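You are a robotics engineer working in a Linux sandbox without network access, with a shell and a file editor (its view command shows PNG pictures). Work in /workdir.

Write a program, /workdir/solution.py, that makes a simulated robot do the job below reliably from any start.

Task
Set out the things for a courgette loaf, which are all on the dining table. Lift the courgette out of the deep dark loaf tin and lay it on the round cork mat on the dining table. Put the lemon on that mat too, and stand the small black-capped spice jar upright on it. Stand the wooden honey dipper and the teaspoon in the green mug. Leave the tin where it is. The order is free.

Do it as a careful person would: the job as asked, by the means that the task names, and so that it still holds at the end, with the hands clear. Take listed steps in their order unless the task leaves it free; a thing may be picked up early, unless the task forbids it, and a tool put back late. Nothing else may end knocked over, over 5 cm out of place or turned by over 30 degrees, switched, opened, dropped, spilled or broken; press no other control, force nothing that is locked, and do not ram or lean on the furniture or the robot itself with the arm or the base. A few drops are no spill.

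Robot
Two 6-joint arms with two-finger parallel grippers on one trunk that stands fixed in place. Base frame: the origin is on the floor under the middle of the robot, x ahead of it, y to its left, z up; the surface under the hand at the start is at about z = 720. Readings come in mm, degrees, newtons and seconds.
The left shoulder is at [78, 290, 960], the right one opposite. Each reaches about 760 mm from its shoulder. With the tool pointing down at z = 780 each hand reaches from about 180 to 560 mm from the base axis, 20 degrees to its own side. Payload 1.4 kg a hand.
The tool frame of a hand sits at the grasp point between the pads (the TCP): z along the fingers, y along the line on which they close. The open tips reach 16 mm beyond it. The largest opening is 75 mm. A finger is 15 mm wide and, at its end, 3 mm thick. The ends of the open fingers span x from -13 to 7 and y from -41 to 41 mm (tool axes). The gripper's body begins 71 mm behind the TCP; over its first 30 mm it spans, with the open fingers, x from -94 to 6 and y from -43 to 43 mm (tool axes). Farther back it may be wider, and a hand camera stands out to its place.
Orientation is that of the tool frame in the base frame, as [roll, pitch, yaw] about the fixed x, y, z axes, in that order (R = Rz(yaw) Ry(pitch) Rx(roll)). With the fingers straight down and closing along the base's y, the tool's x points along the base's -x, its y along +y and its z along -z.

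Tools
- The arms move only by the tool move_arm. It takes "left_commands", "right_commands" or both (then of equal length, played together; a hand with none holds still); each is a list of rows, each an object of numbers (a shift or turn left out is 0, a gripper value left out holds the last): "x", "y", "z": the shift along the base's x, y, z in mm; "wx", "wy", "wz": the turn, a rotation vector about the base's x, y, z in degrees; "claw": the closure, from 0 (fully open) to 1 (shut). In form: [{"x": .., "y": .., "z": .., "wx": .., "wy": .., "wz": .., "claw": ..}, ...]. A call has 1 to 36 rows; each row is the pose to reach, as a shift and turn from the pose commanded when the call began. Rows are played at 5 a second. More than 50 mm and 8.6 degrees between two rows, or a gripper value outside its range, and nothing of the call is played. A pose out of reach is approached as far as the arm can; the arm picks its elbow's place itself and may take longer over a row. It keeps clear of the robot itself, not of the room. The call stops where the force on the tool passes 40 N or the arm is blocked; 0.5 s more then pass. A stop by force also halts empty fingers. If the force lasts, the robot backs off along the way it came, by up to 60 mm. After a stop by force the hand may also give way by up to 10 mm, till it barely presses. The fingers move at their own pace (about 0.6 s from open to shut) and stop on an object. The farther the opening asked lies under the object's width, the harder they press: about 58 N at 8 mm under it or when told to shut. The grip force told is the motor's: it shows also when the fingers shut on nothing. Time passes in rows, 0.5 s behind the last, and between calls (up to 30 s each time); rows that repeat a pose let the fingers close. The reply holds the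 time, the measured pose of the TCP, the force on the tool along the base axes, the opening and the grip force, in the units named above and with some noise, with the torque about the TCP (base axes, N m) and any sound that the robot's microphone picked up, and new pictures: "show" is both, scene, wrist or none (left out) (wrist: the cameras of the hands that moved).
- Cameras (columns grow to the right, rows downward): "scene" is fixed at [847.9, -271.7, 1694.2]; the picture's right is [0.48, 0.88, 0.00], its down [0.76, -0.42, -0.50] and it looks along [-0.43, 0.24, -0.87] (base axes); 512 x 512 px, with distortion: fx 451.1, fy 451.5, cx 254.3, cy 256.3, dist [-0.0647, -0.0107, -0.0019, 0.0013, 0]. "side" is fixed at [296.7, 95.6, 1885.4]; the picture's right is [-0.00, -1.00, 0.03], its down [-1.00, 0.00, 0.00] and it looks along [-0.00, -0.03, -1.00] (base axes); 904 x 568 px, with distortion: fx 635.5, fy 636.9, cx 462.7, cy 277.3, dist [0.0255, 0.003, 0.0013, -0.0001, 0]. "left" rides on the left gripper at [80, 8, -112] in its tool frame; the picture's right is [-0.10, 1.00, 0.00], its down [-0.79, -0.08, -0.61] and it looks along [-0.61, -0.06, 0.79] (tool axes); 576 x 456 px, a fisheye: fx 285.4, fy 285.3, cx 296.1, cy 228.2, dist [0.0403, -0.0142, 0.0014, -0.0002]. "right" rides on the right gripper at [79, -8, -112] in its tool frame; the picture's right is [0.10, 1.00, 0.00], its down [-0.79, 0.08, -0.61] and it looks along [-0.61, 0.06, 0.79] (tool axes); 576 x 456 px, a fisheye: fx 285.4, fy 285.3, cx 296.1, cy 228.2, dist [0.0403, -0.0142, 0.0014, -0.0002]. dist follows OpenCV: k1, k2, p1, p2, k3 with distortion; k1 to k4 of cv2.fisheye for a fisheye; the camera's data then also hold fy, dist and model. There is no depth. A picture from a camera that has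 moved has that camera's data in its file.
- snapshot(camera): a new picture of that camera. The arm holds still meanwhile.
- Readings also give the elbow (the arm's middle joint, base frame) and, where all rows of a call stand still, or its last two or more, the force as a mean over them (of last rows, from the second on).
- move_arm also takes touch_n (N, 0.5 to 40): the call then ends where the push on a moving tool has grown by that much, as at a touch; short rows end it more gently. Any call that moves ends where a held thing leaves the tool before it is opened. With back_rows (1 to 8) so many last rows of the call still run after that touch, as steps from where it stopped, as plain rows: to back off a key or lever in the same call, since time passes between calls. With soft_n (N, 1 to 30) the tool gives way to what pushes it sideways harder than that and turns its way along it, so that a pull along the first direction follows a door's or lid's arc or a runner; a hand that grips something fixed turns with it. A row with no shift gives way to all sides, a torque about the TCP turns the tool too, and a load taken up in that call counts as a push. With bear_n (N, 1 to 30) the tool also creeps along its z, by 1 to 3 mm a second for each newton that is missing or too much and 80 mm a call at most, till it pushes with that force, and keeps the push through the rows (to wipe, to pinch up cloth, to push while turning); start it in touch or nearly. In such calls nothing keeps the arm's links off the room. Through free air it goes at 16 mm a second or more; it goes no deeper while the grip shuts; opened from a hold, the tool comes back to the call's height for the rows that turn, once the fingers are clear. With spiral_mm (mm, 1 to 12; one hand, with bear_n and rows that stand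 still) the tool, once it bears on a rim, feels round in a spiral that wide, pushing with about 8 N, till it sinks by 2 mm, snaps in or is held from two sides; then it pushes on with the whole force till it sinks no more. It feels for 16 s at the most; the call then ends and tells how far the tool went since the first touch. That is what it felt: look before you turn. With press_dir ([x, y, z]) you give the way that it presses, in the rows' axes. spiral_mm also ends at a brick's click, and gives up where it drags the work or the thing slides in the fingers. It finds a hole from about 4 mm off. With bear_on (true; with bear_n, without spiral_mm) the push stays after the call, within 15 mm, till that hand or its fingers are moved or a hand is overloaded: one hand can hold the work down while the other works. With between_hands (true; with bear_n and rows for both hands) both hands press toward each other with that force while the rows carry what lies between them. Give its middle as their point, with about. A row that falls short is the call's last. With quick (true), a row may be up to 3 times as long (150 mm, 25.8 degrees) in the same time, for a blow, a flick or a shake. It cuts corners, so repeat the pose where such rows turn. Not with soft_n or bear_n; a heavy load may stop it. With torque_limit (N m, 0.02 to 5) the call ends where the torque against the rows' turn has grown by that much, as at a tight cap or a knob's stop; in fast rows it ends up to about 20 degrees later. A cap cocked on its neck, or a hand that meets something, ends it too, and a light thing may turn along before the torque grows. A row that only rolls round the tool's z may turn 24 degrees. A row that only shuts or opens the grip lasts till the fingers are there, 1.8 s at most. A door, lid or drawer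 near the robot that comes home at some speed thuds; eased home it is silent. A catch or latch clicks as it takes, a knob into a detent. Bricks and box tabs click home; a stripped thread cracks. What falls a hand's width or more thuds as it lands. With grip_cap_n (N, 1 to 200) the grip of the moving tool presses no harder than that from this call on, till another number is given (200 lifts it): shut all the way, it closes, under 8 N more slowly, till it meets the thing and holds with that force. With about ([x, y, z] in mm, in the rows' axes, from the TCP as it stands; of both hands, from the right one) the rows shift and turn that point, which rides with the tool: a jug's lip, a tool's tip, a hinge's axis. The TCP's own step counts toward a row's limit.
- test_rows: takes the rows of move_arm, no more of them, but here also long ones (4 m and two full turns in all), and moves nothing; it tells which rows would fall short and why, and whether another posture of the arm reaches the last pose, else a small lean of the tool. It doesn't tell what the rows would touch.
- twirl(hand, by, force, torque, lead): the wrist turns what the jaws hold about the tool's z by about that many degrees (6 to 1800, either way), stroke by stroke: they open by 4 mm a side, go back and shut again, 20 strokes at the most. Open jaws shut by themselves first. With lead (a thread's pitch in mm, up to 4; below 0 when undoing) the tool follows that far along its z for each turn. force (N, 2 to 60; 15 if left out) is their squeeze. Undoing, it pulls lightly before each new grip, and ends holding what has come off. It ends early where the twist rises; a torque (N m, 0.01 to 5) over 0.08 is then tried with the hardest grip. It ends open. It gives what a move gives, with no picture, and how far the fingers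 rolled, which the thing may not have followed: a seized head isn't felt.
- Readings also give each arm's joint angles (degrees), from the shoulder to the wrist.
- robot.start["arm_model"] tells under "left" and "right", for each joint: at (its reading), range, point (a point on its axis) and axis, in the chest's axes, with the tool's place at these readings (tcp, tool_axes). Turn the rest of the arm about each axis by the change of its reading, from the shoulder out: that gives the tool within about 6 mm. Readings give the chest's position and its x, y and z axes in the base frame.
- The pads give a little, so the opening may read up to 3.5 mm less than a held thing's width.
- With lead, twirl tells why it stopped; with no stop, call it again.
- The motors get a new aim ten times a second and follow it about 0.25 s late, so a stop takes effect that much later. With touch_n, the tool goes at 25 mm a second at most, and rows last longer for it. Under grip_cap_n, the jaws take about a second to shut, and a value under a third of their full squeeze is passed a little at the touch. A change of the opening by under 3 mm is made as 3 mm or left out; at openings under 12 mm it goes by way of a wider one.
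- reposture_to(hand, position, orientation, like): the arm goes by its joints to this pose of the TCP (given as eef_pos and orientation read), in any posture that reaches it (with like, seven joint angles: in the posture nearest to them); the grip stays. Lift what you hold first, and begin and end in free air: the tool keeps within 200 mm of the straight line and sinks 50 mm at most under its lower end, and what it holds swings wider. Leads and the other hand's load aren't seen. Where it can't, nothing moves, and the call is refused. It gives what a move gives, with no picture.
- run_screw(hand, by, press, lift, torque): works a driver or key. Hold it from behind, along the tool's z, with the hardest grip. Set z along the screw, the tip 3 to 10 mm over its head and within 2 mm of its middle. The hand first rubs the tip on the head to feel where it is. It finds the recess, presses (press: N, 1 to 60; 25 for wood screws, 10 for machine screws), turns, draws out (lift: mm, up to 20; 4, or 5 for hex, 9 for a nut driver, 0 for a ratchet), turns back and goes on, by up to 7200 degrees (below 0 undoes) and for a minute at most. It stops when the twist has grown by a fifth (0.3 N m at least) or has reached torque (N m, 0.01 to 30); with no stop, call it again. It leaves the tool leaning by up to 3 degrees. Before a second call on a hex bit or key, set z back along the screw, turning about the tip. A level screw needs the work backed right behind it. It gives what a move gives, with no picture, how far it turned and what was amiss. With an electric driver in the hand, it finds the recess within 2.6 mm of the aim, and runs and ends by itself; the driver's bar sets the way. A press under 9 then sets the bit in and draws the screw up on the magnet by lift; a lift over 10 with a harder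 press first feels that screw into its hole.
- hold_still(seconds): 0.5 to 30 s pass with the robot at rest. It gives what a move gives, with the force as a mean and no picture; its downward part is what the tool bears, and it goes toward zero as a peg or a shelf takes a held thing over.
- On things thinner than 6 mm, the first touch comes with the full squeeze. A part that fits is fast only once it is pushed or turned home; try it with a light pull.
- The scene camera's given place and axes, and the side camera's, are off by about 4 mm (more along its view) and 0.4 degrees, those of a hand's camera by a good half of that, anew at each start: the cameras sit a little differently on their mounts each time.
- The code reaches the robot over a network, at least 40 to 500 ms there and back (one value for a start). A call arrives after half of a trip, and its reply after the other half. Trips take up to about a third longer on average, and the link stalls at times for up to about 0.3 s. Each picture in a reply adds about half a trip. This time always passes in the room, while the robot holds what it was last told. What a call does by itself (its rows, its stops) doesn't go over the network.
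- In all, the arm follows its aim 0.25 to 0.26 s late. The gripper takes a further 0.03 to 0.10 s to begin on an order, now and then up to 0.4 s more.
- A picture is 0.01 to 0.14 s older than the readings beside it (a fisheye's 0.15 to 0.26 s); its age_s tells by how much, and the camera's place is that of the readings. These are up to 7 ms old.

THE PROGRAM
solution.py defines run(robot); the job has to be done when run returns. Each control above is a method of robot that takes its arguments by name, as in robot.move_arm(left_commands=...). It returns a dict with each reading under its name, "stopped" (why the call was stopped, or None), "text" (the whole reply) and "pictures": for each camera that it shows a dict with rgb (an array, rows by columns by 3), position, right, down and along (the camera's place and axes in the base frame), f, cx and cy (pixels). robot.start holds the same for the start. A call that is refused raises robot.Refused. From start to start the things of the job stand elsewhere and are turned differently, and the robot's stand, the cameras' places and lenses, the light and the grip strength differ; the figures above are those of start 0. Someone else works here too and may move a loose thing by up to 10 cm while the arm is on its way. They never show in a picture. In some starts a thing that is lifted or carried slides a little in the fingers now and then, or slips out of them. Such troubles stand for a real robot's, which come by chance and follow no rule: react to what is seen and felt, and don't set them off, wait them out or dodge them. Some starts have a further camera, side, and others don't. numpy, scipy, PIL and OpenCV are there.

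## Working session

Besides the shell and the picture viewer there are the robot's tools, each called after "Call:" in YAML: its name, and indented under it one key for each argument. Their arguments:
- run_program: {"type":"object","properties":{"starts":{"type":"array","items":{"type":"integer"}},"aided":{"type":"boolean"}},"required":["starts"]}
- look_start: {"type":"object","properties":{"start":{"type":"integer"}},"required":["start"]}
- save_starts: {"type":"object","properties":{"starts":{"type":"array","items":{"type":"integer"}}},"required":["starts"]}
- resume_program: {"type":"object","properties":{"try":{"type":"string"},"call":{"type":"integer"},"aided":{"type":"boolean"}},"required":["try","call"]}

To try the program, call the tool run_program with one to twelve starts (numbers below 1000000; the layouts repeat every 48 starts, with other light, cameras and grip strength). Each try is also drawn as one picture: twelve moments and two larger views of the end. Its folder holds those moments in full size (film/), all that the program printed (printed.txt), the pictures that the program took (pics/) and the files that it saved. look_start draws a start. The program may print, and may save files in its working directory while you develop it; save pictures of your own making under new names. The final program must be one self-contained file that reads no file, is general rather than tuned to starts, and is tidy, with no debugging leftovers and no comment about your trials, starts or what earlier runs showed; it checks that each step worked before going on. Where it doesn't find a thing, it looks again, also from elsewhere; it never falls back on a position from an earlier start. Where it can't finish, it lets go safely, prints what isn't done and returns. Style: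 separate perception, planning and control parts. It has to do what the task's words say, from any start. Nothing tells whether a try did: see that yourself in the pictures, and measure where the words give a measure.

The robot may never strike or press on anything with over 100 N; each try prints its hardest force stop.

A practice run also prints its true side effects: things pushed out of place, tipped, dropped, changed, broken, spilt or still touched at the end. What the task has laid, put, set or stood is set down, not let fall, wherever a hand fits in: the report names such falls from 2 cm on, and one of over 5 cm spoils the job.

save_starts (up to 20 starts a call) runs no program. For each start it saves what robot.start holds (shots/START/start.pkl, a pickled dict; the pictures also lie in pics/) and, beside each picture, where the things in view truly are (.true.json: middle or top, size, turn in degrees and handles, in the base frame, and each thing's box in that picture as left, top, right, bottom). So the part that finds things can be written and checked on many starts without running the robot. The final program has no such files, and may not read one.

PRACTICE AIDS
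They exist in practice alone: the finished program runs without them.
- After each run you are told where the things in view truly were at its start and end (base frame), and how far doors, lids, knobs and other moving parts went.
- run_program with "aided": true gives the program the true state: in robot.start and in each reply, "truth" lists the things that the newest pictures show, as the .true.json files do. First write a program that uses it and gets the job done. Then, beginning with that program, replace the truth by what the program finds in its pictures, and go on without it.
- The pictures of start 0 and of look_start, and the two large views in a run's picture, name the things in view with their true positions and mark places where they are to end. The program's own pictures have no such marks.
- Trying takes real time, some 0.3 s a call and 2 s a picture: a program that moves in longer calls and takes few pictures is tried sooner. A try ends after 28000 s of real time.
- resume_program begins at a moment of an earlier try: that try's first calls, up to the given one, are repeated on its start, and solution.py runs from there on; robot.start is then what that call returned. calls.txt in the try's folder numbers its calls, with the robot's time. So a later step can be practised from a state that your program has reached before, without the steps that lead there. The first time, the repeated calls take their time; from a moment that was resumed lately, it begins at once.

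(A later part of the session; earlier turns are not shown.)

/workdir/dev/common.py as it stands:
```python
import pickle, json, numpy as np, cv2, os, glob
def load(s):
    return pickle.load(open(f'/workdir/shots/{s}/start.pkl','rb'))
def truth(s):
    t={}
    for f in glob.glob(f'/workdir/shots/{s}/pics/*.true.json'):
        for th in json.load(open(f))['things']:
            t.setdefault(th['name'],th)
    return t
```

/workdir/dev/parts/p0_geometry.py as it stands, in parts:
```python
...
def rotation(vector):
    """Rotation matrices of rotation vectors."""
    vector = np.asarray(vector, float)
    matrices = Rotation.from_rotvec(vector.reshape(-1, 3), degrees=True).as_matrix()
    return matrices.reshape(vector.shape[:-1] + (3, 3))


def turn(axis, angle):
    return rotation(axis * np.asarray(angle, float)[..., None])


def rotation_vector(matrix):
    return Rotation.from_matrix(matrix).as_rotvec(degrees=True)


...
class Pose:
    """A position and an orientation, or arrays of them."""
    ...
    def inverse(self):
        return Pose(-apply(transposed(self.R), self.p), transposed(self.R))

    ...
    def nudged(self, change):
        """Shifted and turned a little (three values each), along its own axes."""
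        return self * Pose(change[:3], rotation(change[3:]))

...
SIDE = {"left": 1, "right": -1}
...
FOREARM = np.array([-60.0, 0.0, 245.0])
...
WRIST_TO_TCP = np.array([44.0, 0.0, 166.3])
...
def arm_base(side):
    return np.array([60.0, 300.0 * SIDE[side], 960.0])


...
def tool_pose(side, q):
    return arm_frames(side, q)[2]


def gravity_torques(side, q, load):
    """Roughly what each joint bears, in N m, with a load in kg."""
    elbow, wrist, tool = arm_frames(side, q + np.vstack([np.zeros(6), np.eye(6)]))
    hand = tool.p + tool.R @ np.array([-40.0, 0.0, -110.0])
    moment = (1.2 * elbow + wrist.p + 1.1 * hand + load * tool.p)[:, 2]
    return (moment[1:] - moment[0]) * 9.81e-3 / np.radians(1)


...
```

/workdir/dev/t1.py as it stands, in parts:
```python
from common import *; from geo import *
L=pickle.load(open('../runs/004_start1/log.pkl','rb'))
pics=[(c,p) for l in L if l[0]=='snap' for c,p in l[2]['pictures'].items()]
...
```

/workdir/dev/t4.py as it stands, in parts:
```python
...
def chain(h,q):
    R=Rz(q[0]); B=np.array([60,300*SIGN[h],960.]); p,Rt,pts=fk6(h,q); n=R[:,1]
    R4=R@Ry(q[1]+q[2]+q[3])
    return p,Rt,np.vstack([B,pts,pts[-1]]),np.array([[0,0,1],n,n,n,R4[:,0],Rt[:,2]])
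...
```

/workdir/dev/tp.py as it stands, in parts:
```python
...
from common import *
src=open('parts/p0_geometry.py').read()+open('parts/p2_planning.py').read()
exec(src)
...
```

```bash
cd /workdir/dev; for r in 007_start1 007_start10 007_start3; do python3 t3.py $r > /dev/null & done; wait; cat > t10.py <<'E'
from common import *; from reg import *; from t4 import chain,grav
import sys
np.set_printoptions(precision=2,suppress=True,linewidth=200)
for run in sys.argv[1:]:
    D=pickle.load(open(f'reg_{run}.pkl','rb')); print(run)
    for o in D:
        p,Rt,P,A=chain(o['h'],o['q']); k=np.pi/180
        J=np.array([np.concatenate([np.cross(A[j],o['pos']-P[j])*k,A[j]]) for j in range(6)]).T
        o['e']=np.linalg.solve(J,o['d2'])
    for o in D: print(o['q'].round(), 'err',o['e']-D[0]['e']*(o is not D[0]),'rot',(o['d2'][3:]-D[0]['d2'][3:]),'lag',(o['cmd']-o['q']).round(1),o['st2'][0])
E
python3 t10.py 007_start1 007_start10
```

```text
007_start1
[25. 24. 90. 50. -0.  0.] err [ 0.25  2.26 -2.98  3.3   2.07 -3.45] rot [0. 0. 0.] lag [ 0.1  0.6 -0.4 -0.5  0.2 -0.2] 156
[40. 24. 90. 50. -0.  0.] err [-0.51 -0.26  0.42  0.03  0.18 -0.54] rot [-0.55 -1.08 -0.06] lag [-0.1  0.5  0.1 -0.4  0.1 -0.3] 107
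[60. 25. 90. 50. -0.  0.] err [-1.01 -0.94  1.69 -0.24  0.34 -1.26] rot [-0.76 -2.66  0.09] lag [ 0.1  0.3  0.3 -0.3  0.1 -0.4] 43
[40. 25. 90. 50.  0. -0.] err [-0.44 -0.3   0.56 -0.07  0.29 -0.63] rot [-0.65 -1.15  0.07] lag [-0.1  0.4 -0.4  0.1  0.   0.3] 105
[25. 25. 90. 50.  0. -0.] err [ 0.05 -0.03  0.08 -0.02  0.04 -0.07] rot [-0.09  0.    0.08] lag [ 0.   0.4 -0.4  0.2 -0.1  0.5] 146
[ 5. 25. 90. 50.  0. -0.] err [ 0.7   0.29 -0.53  0.38 -0.22  0.72] rot [0.96 1.37 0.05] lag [-0.1  0.2 -0.2  0.1 -0.   0.4] 166
[-15.  25.  90.  50.   0.  -0.] err [ 1.45  0.18 -0.04  0.1  -0.47  1.45] rot [2.42 2.15 0.14] lag [-0.1 -0.1  0.4  0.  -0.2  0.2] 122
[ 5. 25. 90. 50. -0.  0.] err [ 0.62  0.25 -0.48  0.34 -0.27  0.73] rot [ 1.03  1.34 -0.04] lag [ 0.1  0.2 -0.4  0.2  0.3 -0. ] 160
[25. 25. 90. 50. -0.  0.] err [ 0.01 -0.05  0.13 -0.09 -0.04 -0.07] rot [-0.   -0.02  0.06] lag [-0.1  0.4 -0.5  0.2  0.1 -0.2] 156
[25. 32. 91. 50. -0.  0.] err [ 0.09 -0.   -0.55  0.57  0.07 -0.03] rot [0.28 0.14 0.47] lag [-0.2  0.5 -0.6  0.2  0.1 -0.2] 146
[25. 26. 90. 50. -0.  0.] err [ 0.17  0.14 -0.17  0.19  0.1   0.02] rot [-0.13  0.11  0.14] lag [ 0.  -0.7  0.1 -0.2  0.1 -0.2] 153
[25. 11. 90. 50.  0.  0.] err [ 0.08  0.09  0.61 -0.46  0.04 -0.03] rot [-0.72 -0.06 -0.75] lag [ 0.  -0.6  0.2 -0.  -0.2 -0.2] 116
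[25.  0. 90. 50.  0.  0.] err [ 0.12 -0.26  1.75 -1.35  0.04  0.05] rot [-0.9  -0.26 -1.42] lag [ 0.  -0.3 -0.  -0.1  0.  -0.1] 88
[25.  9. 90. 50.  0.  0.] err [ 0.08 -0.19  0.81 -0.6  -0.02 -0.03] rot [-0.61 -0.25 -0.77] lag [-0.1  0.7 -0.5  0.3 -0.1 -0.1] 117
[25. 24. 90. 50.  0.  0.] err [ 0.11  0.   -0.01  0.03  0.05 -0.04] rot [-0.1  -0.02  0.1 ] lag [-0.1  0.5 -0.3  0.1 -0.1 -0.1] 155
[25. 25. 99. 50.  0.  0.] err [ 0.04 -0.01 -0.26  0.28  0.06 -0.01] rot [0.36 0.18 0.45] lag [-0.1  0.3  0.6 -0.1 -0.1 -0.1] 142
[25. 25. 90. 50.  0.  0.] err [ 0.12  0.01 -0.03  0.09  0.05 -0.06] rot [-0.11  0.03  0.15] lag [ 0.   0.4 -0.4  0.   0.   0. ] 152
[25. 24. 76. 50.  0.  0.] err [ 0.2   0.26 -0.23  0.2   0.06  0.06] rot [-0.7  -0.06 -0.72] lag [ 0.   0.5 -1.1  0.3  0.  -0.1] 112
[25. 24. 61. 50.  0.  0.] err [ 0.05  0.48 -0.44  0.46 -0.13 -0.05] rot [-1.09  0.07 -1.64] lag [ 0.1  0.6 -1.   0.2 -0.1 -0.1] 93
[25. 25. 75. 50.  0.  0.] err [ 0.02  0.18 -0.15  0.03 -0.04  0.  ] rot [-0.59 -0.21 -0.83] lag [-0.2  0.   0.4 -0.1 -0.1 -0.1] 101
[25. 25. 90. 50.  0.  0.] err [-0.06 -0.06  0.2  -0.14 -0.03 -0.16] rot [-0.03 -0.01  0.09] lag [-0.2 -0.3  0.3  0.  -0.1 -0.1] 151
[25. 25. 90. 65.  0.  0.] err [ 0.05  0.37 -0.69  0.13  0.14  0.1 ] rot [0.68 0.12 0.59] lag [ 0.  -0.3  0.1  0.2 -0.   0. ] 149
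[25. 25. 90. 80.  0. -0.] err [ 0.2   0.52 -0.74 -0.19  0.18  0.25] rot [1.55 0.28 1.06] lag [-0.  -0.3 -0.   0.4 -0.1  0.2] 110
[25. 25. 90. 65.  0. -0.] err [ 0.12  0.35 -0.6   0.17  0.11  0.07] rot [0.67 0.23 0.7 ] lag [ 0.  -0.2 -0.  -0.  -0.   0.2] 153
[25. 25. 90. 50. -0.  0.] err [ 0.03 -0.06  0.13 -0.03  0.03 -0.09] rot [-0.05  0.02  0.12] lag [ 0.  -0.3 -0.  -0.3  0.1  0. ] 153
[25. 25. 90. 30. -0.  0.] err [ 0.06 -0.    0.08  0.25 -0.06 -0.08] rot [-0.85 -0.05 -0.98] lag [-0.1 -0.3 -0.1 -0.2  0.1 -0.1] 103
[25. 25. 90. 15.  0.  0.] err [-0.06  0.1   0.02  0.43 -0.3  -0.16] rot [-1.16  0.08 -1.87] lag [ 0.1 -0.2 -0.2 -0.1  0.  -0.1] 63
[25. 25. 90. 50.  0. -0.] err [ 0.08  0.03 -0.01 -0.01  0.06  0.02] rot [-0.06 -0.01  0.05] lag [ 0.  -0.2 -0.3  0.1  0.   0.1] 153
[25. 25. 90. 50. 20.  0.] err [ 0.06  0.21 -0.13 -0.02 -0.15 -0.02] rot [-0.36  1.2  -0.07] lag [-0.1 -0.2 -0.1  0.   0.2 -0.2] 157
[25. 25. 90. 50. 44.  0.] err [ 0.09  0.28 -0.04 -0.55 -0.35 -0.39] rot [-0.54  2.37 -0.51] lag [-0.1 -0.3 -0.1 -0.1  0.5 -0. ] 135
[25. 25. 90. 50. 20.  0.] err [ 0.15  0.2  -0.11 -0.12  0.01  0.02] rot [-0.44  1.09 -0.07] lag [ 0.  -0.2 -0.1 -0.3 -0.5 -0.1] 165
[25. 25. 90. 50.  0.  0.] err [-0.01  0.05 -0.04  0.1   0.1  -0.03] rot [-0.15  0.07  0.  ] lag [-0.1 -0.2 -0.1 -0.1 -0.4  0. ] 157
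[ 25.  25.  90.  50. -20.   0.] err [-0.17 -0.02 -0.18  0.46  0.26 -0.15] rot [ 0.18 -0.95 -0.29] lag [ 0.  -0.2 -0.1 -0.1 -0.4  0. ] 113
[ 25.  25.  90.  50. -44.   0.] err [-0.22  0.01 -0.48  1.07  0.33 -0.31] rot [ 0.74 -1.88 -1.04] lag [ 0.1 -0.2 -0.1 -0.1 -0.6  0. ] 53
[ 25.  25.  90.  50. -20.   0.] err [-0.1  -0.03 -0.17  0.44  0.21 -0.1 ] rot [ 0.25 -0.97 -0.27] lag [ 0.  -0.2 -0.  -0.1  0.3  0. ] 113
[25. 25. 90. 50. -0.  0.] err [ 0.09  0.02 -0.08  0.12  0.03 -0.02] rot [-0.05  0.03  0.1 ] lag [ 0.  -0.2 -0.  -0.1  0.4  0. ] 147
[25. 25. 90. 50. -0. 50.] err [ 0.22  0.53 -0.95  0.63  0.47  0.06] rot [-0.48  0.02  0.05] lag [ 0.1 -0.2 -0.  -0.2  0.1  0.4] 130
[ 25.  25.  90.  50.  -0. 100.] err [-0.19  0.83 -1.49  1.25  0.43 -0.34] rot [-0.72  0.32  0.02] lag [ 0.1 -0.2 -0.1  0.2  0.1  0.4] 122
[25. 25. 90. 50.  0. 50.] err [ 0.13  0.45 -0.81  0.51  0.45  0.1 ] rot [-0.44 -0.03 -0.07] lag [-0.1 -0.2 -0.1 -0.1  0.  -0.3] 123
[25. 25. 90. 50.  0.  0.] err [ 0.13 -0.09  0.2  -0.09  0.07  0.2 ] rot [-0.04 -0.   -0.09] lag [-0.1 -0.2 -0.   0.1 -0.1 -0.5] 157
[ 25.  25.  90.  50.   0. -50.] err [ 0.01 -0.11  0.3   0.01 -0.02  0.03] rot [-0.08  0.19 -0.02] lag [-0.  -0.2 -0.   0.1  0.  -0.1] 153
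[  25.   25.   90.   50.    0. -100.] err [-0.37 -0.18  0.3   0.23 -0.3  -0.35] rot [0.03 0.4  0.04] lag [-0.  -0.2 -0.   0.   0.  -0.5] 163
[ 25.  25.  90.  50.   0. -50.] err [-0.05 -0.16  0.36 -0.   -0.08 -0.09] rot [-0.04  0.21  0.06] lag [-0.  -0.2 -0.1 -0.1  0.   0.2] 149
[25. 25. 90. 50.  0. -0.] err [-0.09 -0.02  0.09 -0.07 -0.04 -0.14] rot [-0.01  0.    0.06] lag [-0.1 -0.2 -0.  -0.1 -0.1  0.3] 149
007_start10
[25. 24. 91. 50. -0. -0.] err [ 0.41 -3.91  4.92 -4.62 -0.23  0.46] rot [0. 0. 0.] lag [ 0.1  0.8 -0.6  0.1  0.5  0.3] 156
[40. 24. 91. 50. -0. -0.] err [ 0.72  0.37 -0.28  0.18  0.51  0.57] rot [0.32 0.56 0.03] lag [ 0.1  0.6 -0.8  0.3  0.1  0.2] 93
[60. 24. 90. 50. -0. -0.] err [ 0.89  0.52 -0.58  0.38  0.45  0.67] rot [1.05 1.56 0.12] lag [-0.   0.5 -0.5  0.2  0.1  0.1] 38
[40. 26. 90. 50.  0. -0.] err [ 1.01  0.56 -0.3   0.18  0.51  0.62] rot [0.21 0.7  0.27] lag [ 0.  -0.6  0.5 -0.2 -0.1  0.1] 88
[25. 25. 90. 50.  0.  0.] err [ 0.43  0.16 -0.09  0.05  0.31  0.24] rot [-0.25  0.01  0.11] lag [-0.2 -0.2 -0.4  0.2 -0.2 -0.4] 162
[ 5. 26. 90. 50.  0.  0.] err [-0.18 -0.07 -0.01 -0.15 -0.08 -0.51] rot [-1.21 -0.67  0.33] lag [-0.1 -0.5 -0.   0.1 -0.  -0.2] 180
[-15.  25.  90.  50.   0.   0.] err [-0.99  0.14 -0.5   0.02 -0.92 -1.  ] rot [-1.89 -0.95  0.2 ] lag [-0.2 -0.4 -0.3  0.2 -0.2 -0.3] 141
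[ 5. 26. 90. 50. -0. -0.] err [-0.75 -0.1  -0.02 -0.11 -0.42 -0.53] rot [-0.89 -0.65 -0.13] lag [ 0.1 -0.5 -0.   0.1  0.4  0.3] 181
[25. 25. 90. 50. -0. -0.] err [ 0.01  0.11 -0.02 -0.11  0.07 -0.03] rot [-0.07 -0.05  0.02] lag [ 0.1  0.  -0.5  0.3  0.4  0.1] 160
[25. 32. 90. 50. -0. -0.] err [ 0.22 -0.03  0.48 -0.63  0.11  0.13] rot [-0.06 -0.22  0.03] lag [ 0.1  0.7 -0.2  0.   0.3  0.2] 169
[25. 26. 91. 50. -0. -0.] err [ 0.29  0.29  0.09 -0.2   0.15  0.18] rot [-0.18  0.11  0.07] lag [ 0.2 -0.5 -0.6  0.4  0.3  0.3] 165
[25. 10. 90. 49. -0. -0.] err [ 0.37  0.09 -0.71  0.6   0.25  0.11] rot [-0.08 -0.06  0.25] lag [ 0.4 -0.5 -0.5  0.6  0.5  0.3] 116
[25.  0. 90. 50. -0. -0.] err [ 0.66  0.1  -1.28  1.31  0.51  0.2 ] rot [-0.2   0.05  0.35] lag [ 0.4 -0.5 -0.3  0.4  0.3  0.3] 88
[25. 10. 90. 50.  0. -0.] err [ 0.35 -0.12 -0.79  0.98  0.26  0.12] rot [-0.08  0.03  0.21] lag [ 0.   0.3  0.4 -0.1  0.   0.2] 120
[25. 24. 90. 50.  0.  0.] err [ 0.33 -0.02 -0.06  0.05  0.16  0.11] rot [-0.08 -0.08  0.19] lag [-0.2  0.7  0.1 -0.1 -0.1  0. ] 155
[ 25.  25. 100.  50.   0.  -0.] err [ 0.33  0.25 -0.73  0.25  0.08  0.2 ] rot [ 0.   -0.27  0.07] lag [-0.2  0.4 -0.   0.5 -0.   0.1] 163
[25. 25. 91. 50. -0.  0.] err [ 0.4   0.07 -0.01 -0.13  0.19  0.2 ] rot [-0.09 -0.12  0.15] lag [-0.1  0.2 -1.   0.2  0.1  0. ] 161
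[25. 25. 76. 50. -0.  0.] err [ 0.33 -0.45  0.84 -0.25  0.27  0.13] rot [-0.12  0.1   0.18] lag [-0.3 -0.1 -0.6 -0.1  0.2 -0.3] 124
[25. 25. 61. 50.  0.  0.] err [ 0.6  -1.2   2.42 -0.99  0.25 -0.05] rot [-0.14  0.17  0.68] lag [-0.1 -0.1 -0.9  0.2  0.  -0.1] 82
[25. 25. 74. 50.  0. -0.] err [ 0.52 -0.57  0.8  -0.46  0.29  0.05] rot [-0.01 -0.26  0.44] lag [ 0.   0.2  1.5 -0.3 -0.1  0.1] 120
[25. 25. 89. 50.  0.  0.] err [ 0.35  0.06 -0.11  0.1   0.15  0.08] rot [-0.11  0.    0.25] lag [-0.1  0.3  0.8  0.  -0.2  0. ] 152
[25. 25. 90. 65.  0.  0.] err [ 0.36  0.19 -0.35 -0.32  0.22  0.44] rot [-0.08 -0.57 -0.15] lag [-0.1 -0.1  0.5  0.2 -0.   0. ] 155
[25. 25. 90. 80.  0. -0.] err [ 0.43  0.47 -0.8  -0.53  0.01  0.6 ] rot [ 0.02 -0.94 -0.26] lag [-0.1 -0.1  0.5  0.2  0.   0.1] 148
[25. 25. 90. 66. -0.  0.] err [ 0.34  0.1  -0.3   0.04 -0.02  0.34] rot [-0.01 -0.18 -0.08] lag [-0.1 -0.1  0.5 -0.5  0.2 -0.1] 151
[25. 25. 90. 50. -0.  0.] err [ 0.36  0.11 -0.39  0.37  0.08  0.17] rot [-0.07  0.07  0.17] lag [ 0.  -0.1 -0.1  0.1  0.3 -0.2] 157
[25. 25. 90. 31.  0.  0.] err [ 0.36 -0.19  0.52 -0.1   0.25 -0.18] rot [-0.27  0.12  0.5 ] lag [ 0.  -0.1 -0.  -0.6  0.  -0.5] 111
[25. 25. 90. 16.  0.  0.] err [ 0.25 -0.21  0.71  0.11  0.09 -0.37] rot [-0.41  0.48  0.69] lag [-0.2 -0.1  0.4 -1.  -0.1 -0.4] 84
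[25. 25. 90. 50.  0. -0.] err [ 0.4   0.1  -0.04 -0.15  0.18  0.17] rot [-0.08 -0.14  0.19] lag [ 0.1 -0.1  0.3  0.1  0.   0.4] 146
[25. 25. 90. 50. 20. -0.] err [ 0.49  0.13 -0.09  0.07 -0.13  0.15] rot [ 0.18 -0.02  0.41] lag [ 0.1  0.  -0.3  0.4  0.4  0.3] 172
[25. 25. 90. 49. 44. -0.] err [ 0.51  0.61 -0.65  0.67 -0.14  0.6 ] rot [ 0.25 -0.02  0.26] lag [ 0.   0.1 -0.5  0.6  0.6  0.3] 155
[25. 25. 90. 50. 20.  0.] err [ 0.41  0.16 -0.1   0.27  0.16  0.28] rot [-0.11  0.02  0.13] lag [ 0.   0.  -0.2 -0.2 -0.2 -0. ] 176
[25. 25. 90. 50.  0.  0.] err [ 0.27  0.07 -0.04 -0.11  0.35  0.11] rot [-0.25 -0.21  0.06] lag [ 0.1  0.  -0.3  0.1 -0.5  0. ] 159
[ 25.  25.  90.  50. -20.  -0.] err [ 0.15 -0.    0.2  -0.29  0.73 -0.04] rot [-0.68 -0.27  0.02] lag [ 0.1 -0.1 -0.2  0.  -0.1  0.1] 106
[ 25.  25.  90.  50. -45.   0.] err [-0.23  0.13 -0.16  0.42  0.53 -0.47] rot [-0.73  0.08  0.09] lag [ 0.  -0.2 -0.   0.1 -0.4  0. ] 49
[ 25.  25.  90.  50. -20.   0.] err [-0.1  -0.01  0.1  -0.13 -0.2  -0.08] rot [0.12 0.15 0.06] lag [ 0.  -0.1 -0.2  0.4  0.5 -0.1] 107
[25. 25. 90. 50. -0.  0.] err [ 0.22  0.01  0.15 -0.25 -0.14  0.17] rot [ 0.2  -0.    0.09] lag [ 0.  -0.1 -0.3  0.3  0.3 -0.1] 157
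[25. 25. 90. 50.  0. 50.] err [ 0.16  0.12 -0.16  0.05  0.2  -0.18] rot [-0.21 -0.08  0.28] lag [-0.2  0.  -0.3  0.4 -0.2  0. ] 165
[ 25.  25.  90.  50.   0. 100.] err [ 0.41  0.22 -0.34  0.27  0.29 -0.06] rot [-0.33  0.01  0.4 ] lag [ 0.  -0.1 -0.1  0.1  0.   0.4] 127
[25. 25. 90. 50.  0. 50.] err [ 0.35  0.14 -0.18  0.1   0.33  0.44] rot [-0.21 -0.03 -0.16] lag [ 0.   0.  -0.1  0.   0.  -0.1] 169
[25. 25. 90. 50.  0.  0.] err [ 0.25  0.09  0.08 -0.26  0.14  0.53] rot [ 0.05 -0.08 -0.3 ] lag [ 0.   0.  -0.  -0.1 -0.1 -0.4] 164
[ 25.  25.  90.  50.   0. -50.] err [ 0.14 -0.    0.02 -0.05 -0.04  0.38] rot [ 0.13  0.03 -0.21] lag [-0.  -0.1 -0.  -0.1  0.  -0.1] 149
[  25.   25.   90.   50.   -0. -100.] err [ 0.21  0.08 -0.11  0.11  0.02  0.65] rot [ 0.1   0.14 -0.43] lag [ 0.1  0.  -0.  -0.1  0.1 -0.1] 180
[ 25.  25.  90.  50.  -0. -50.] err [ 0.1   0.11 -0.08 -0.02 -0.05 -0.06] rot [0.03 0.02 0.17] lag [-0.1 -0.1 -0.  -0.1  0.1  0.4] 140
[25. 25. 90. 50. -0. -0.] err [ 0.28  0.03  0.06 -0.25  0.14 -0.19] rot [-0.09 -0.22  0.42] lag [ 0.  -0.1 -0.   0.   0.2  0.4] 153/workdir/dev/reg.py:7: RuntimeWarning: overflow encountered in cast
  uv=np.asarray(uv,np.float32); sh=uv.shape[:-1]
```

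```bash
cd /workdir/dev; cat > t11.py <<'E'
from common import *; import sys
exec(open('parts/p0_geometry.py').read())
from scipy.optimize import least_squares,minimize
np.set_printoptions(precision=2,suppress=True,linewidth=220)
G=dict(off=6,mount_t=3,mount_r=3,base_t=3,base_r=3,upper=3,fore=3,wl=3,gain=6,sag=6,lag=6,tilt=6,sh=3)
I={};n=0
for k,v in G.items(): I[k]=slice(n,n+v); n+=v
def model(o,x):
    h=o['h'];q0=o['q']; q=q0+x[I['off']]+x[I['gain']]*(q0-[0,20,100,30,0,0])/50+x[I['sag']]*o['tq']+x[I['lag']]*np.tanh((o['cmd']-q0)/.15)
    t=x[I['tilt']]
    R=rotation(x[I['base_r']])@turn(Z,q[0]); p=arm_base(h)+x[I['base_t']]+R@(20*X+x[I['sh']])
    R=R@rotation([t[0],0,0])@turn(Y,q[1]); p=p+R@(264*Z+x[I['upper']])
    R=R@rotation([t[1],0,t[2]])@turn(Y,q[2]); p=p+R@(FOREARM+x[I['fore']])
    R=R@rotation([t[3],0,t[4]])@turn(Y,q[3]); p=p+R@(74*Z+x[I['wl']])
    R=R@turn(X,q[4])@rotation([0,t[5],0])@turn(Z,q[5]); T=Pose(p+R@WRIST_TO_TCP,R)
    c=(T*o['m']).nudged(np.r_[x[I['mount_t']],x[I['mount_r']]])
    return np.r_[c.p-o['pos']-o['d2'][:3],rotation_vector(c.R@(rotation(o['d2'][3:])@o['R']).T)]
sets=[]
for run in ('007_start1','007_start10','007_start3','004_start1'):
    D=pickle.load(open(f'reg_{run}.pkl','rb'))
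    for h in SIDE:
        O=[o for o in D if o['h']==h and o['st2'][0]>60]
        if not O: continue
        for o in O: o['tq']=gravity_torques(h,o['q'],0); o['m']=tool_pose(h,o['q']).inverse()*Pose(o['pos'],o['R'])
        f=lambda x:np.concatenate([model(o,x) for o in O])
        w=np.tile([1,1,1,7,7,7],len(O))
        x=np.zeros(n); x[:6]=least_squares(lambda y:f(np.r_[y,np.zeros(n-6)])*w,np.zeros(6)).x
        r=f(x); J=np.array([(f(x+.01*e)-r)/.01 for e in np.eye(n)]).T
        sets.append((run+h,J,J@x-r))
keys=list(G)
def sig(ls): return np.concatenate([np.full(G[k],np.exp(l)) for k,l in zip(keys,ls)])
def nll(ls):
    t=0
    for _,J,y in sets:
        S=(J*sig(ls)**2)@J.T+np.diag(np.tile(np.repeat(np.exp(ls[-2:])**2,3),len(y)//6)); c=np.linalg.cholesky(S)
        t+=np.log(np.diag(c)).sum()+.5*(np.linalg.solve(c,y)**2).sum()
    return t
o=minimize(nll,np.log([2,2,.3,3,.2,2,2,2,.3,.2,.1,.2,2,.7,.1]),method='L-BFGS-B',bounds=[(-5,3)]*15)
print(dict(zip(keys+['nt','nr'],np.exp(o.x).round(2).tolist())))
for name,J,y in sets:
    S=(J*sig(o.x)**2)@J.T+np.diag(np.tile(np.repeat(np.exp(o.x[-2:])**2,3),len(y)//6)); x=sig(o.x)**2*(J.T@np.linalg.solve(S,y))
    print(name,' '.join(f'{k}{x[I[k]]}' for k in keys if np.abs(x[I[k]]).max()>.04))
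E
python3 t11.py
```

```text
{'off': 1.63, 'mount_t': 1.58, 'mount_r': 0.16, 'base_t': 8.27, 'base_r': 0.77, 'upper': 0.63, 'fore': 1.75, 'wl': 0.08, 'gain': 0.23, 'sag': 0.35, 'lag': 0.05, 'tilt': 0.01, 'sh': 0.53, 'nt': 0.49, 'nr': 0.09}
007_start1right off[ 0.42  0.68  1.45  2.36  2.05 -3.08] mount_t[ 1.95  0.42 -1.31] mount_r[-0.3   0.04 -0.07] base_t[16.14  1.87 -2.92] base_r[ 0.35 -1.29  0.09] upper[-0.02  0.13 -0.26] fore[ 0.    1.02 -1.01] gain[-0.04  0.12 -0.14 -0.25 -0.29 -0.03] sag[-0.   -0.01  0.08 -0.48 -0.34  0.03] sh[-0.07  0.09 -0.01]
007_start10right off[ 0.18  0.54  0.01 -3.31 -0.93  0.37] mount_t[ 0.28  1.51 -2.74] mount_r[-0.08 -0.03 -0.03] base_t[-12.69  -4.17  -0.72] base_r[-0.33 -1.02  0.04] upper[ 0.02 -0.   -0.52] fore[ 1.19 -0.03 -1.23] gain[-0.08 -0.02  0.07 -0.53 -0.23 -0.15] sag[ 0.   -0.01 -0.   -0.3  -0.31  0.02] lag[-0.09 -0.05 -0.05 -0.06 -0.07 -0.08] sh[-0.1 -0.  -0. ]
007_start3right off[-0.3   0.23  0.44 -0.   -2.06 -1.64] mount_t[-1.28 -0.57 -1.78] mount_r[-0.03 -0.11 -0.07] base_t[ 3.89 -3.1  -1.9 ] base_r[-0.08 -0.94 -0.07] upper[-0.01 -0.04 -0.44] fore[ 0.18 -0.31 -0.25] gain[-0.09  0.09  0.02 -0.05 -0.13 -0.03] sag[ 0.   -0.03 -0.01 -0.45 -0.29 -0.07] sh[-0.44 -0.03 -0.01]
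004_start1left off[ 0.29  0.1  -0.21 -0.34  0.81  1.13] mount_t[ 0.57  1.51 -1.1 ] mount_r[-0.05  0.26  0.2 ] base_t[-3.33 -5.81 -1.32] base_r[-0.11 -0.72  0.06] upper[ 0.01  0.04 -0.08] fore[ 0.36  0.27 -1.33] gain[-0.18  0.01 -0.07 -0.1  -0.29 -0.03] sag[ 0.   -0.02 -0.1  -0.05 -0.28  0.03] lag[-0.09  0.01 -0.01 -0.01 -0.05 -0.  ]
004_start1right off[ 0.41  0.5  -0.63  3.83  2.1  -3.09] mount_t[ 1.62  1.98 -1.99] mount_r[-0.14  0.01 -0.08] base_t[ 16.58   1.98 -14.43] base_r[ 0.4  -1.33  0.09] upper[0.04 0.19 0.13] fore[-0.27  1.51 -3.81] gain[-0.13  0.36 -0.16  0.18 -0.23 -0.03] sag[-0.   -0.02  0.02 -0.89 -0.35 -0.  ] lag[-0.08 -0.11 -0.01  0.03 -0.01  0.  ] sh[-0.01  0.14 -0.06]
```

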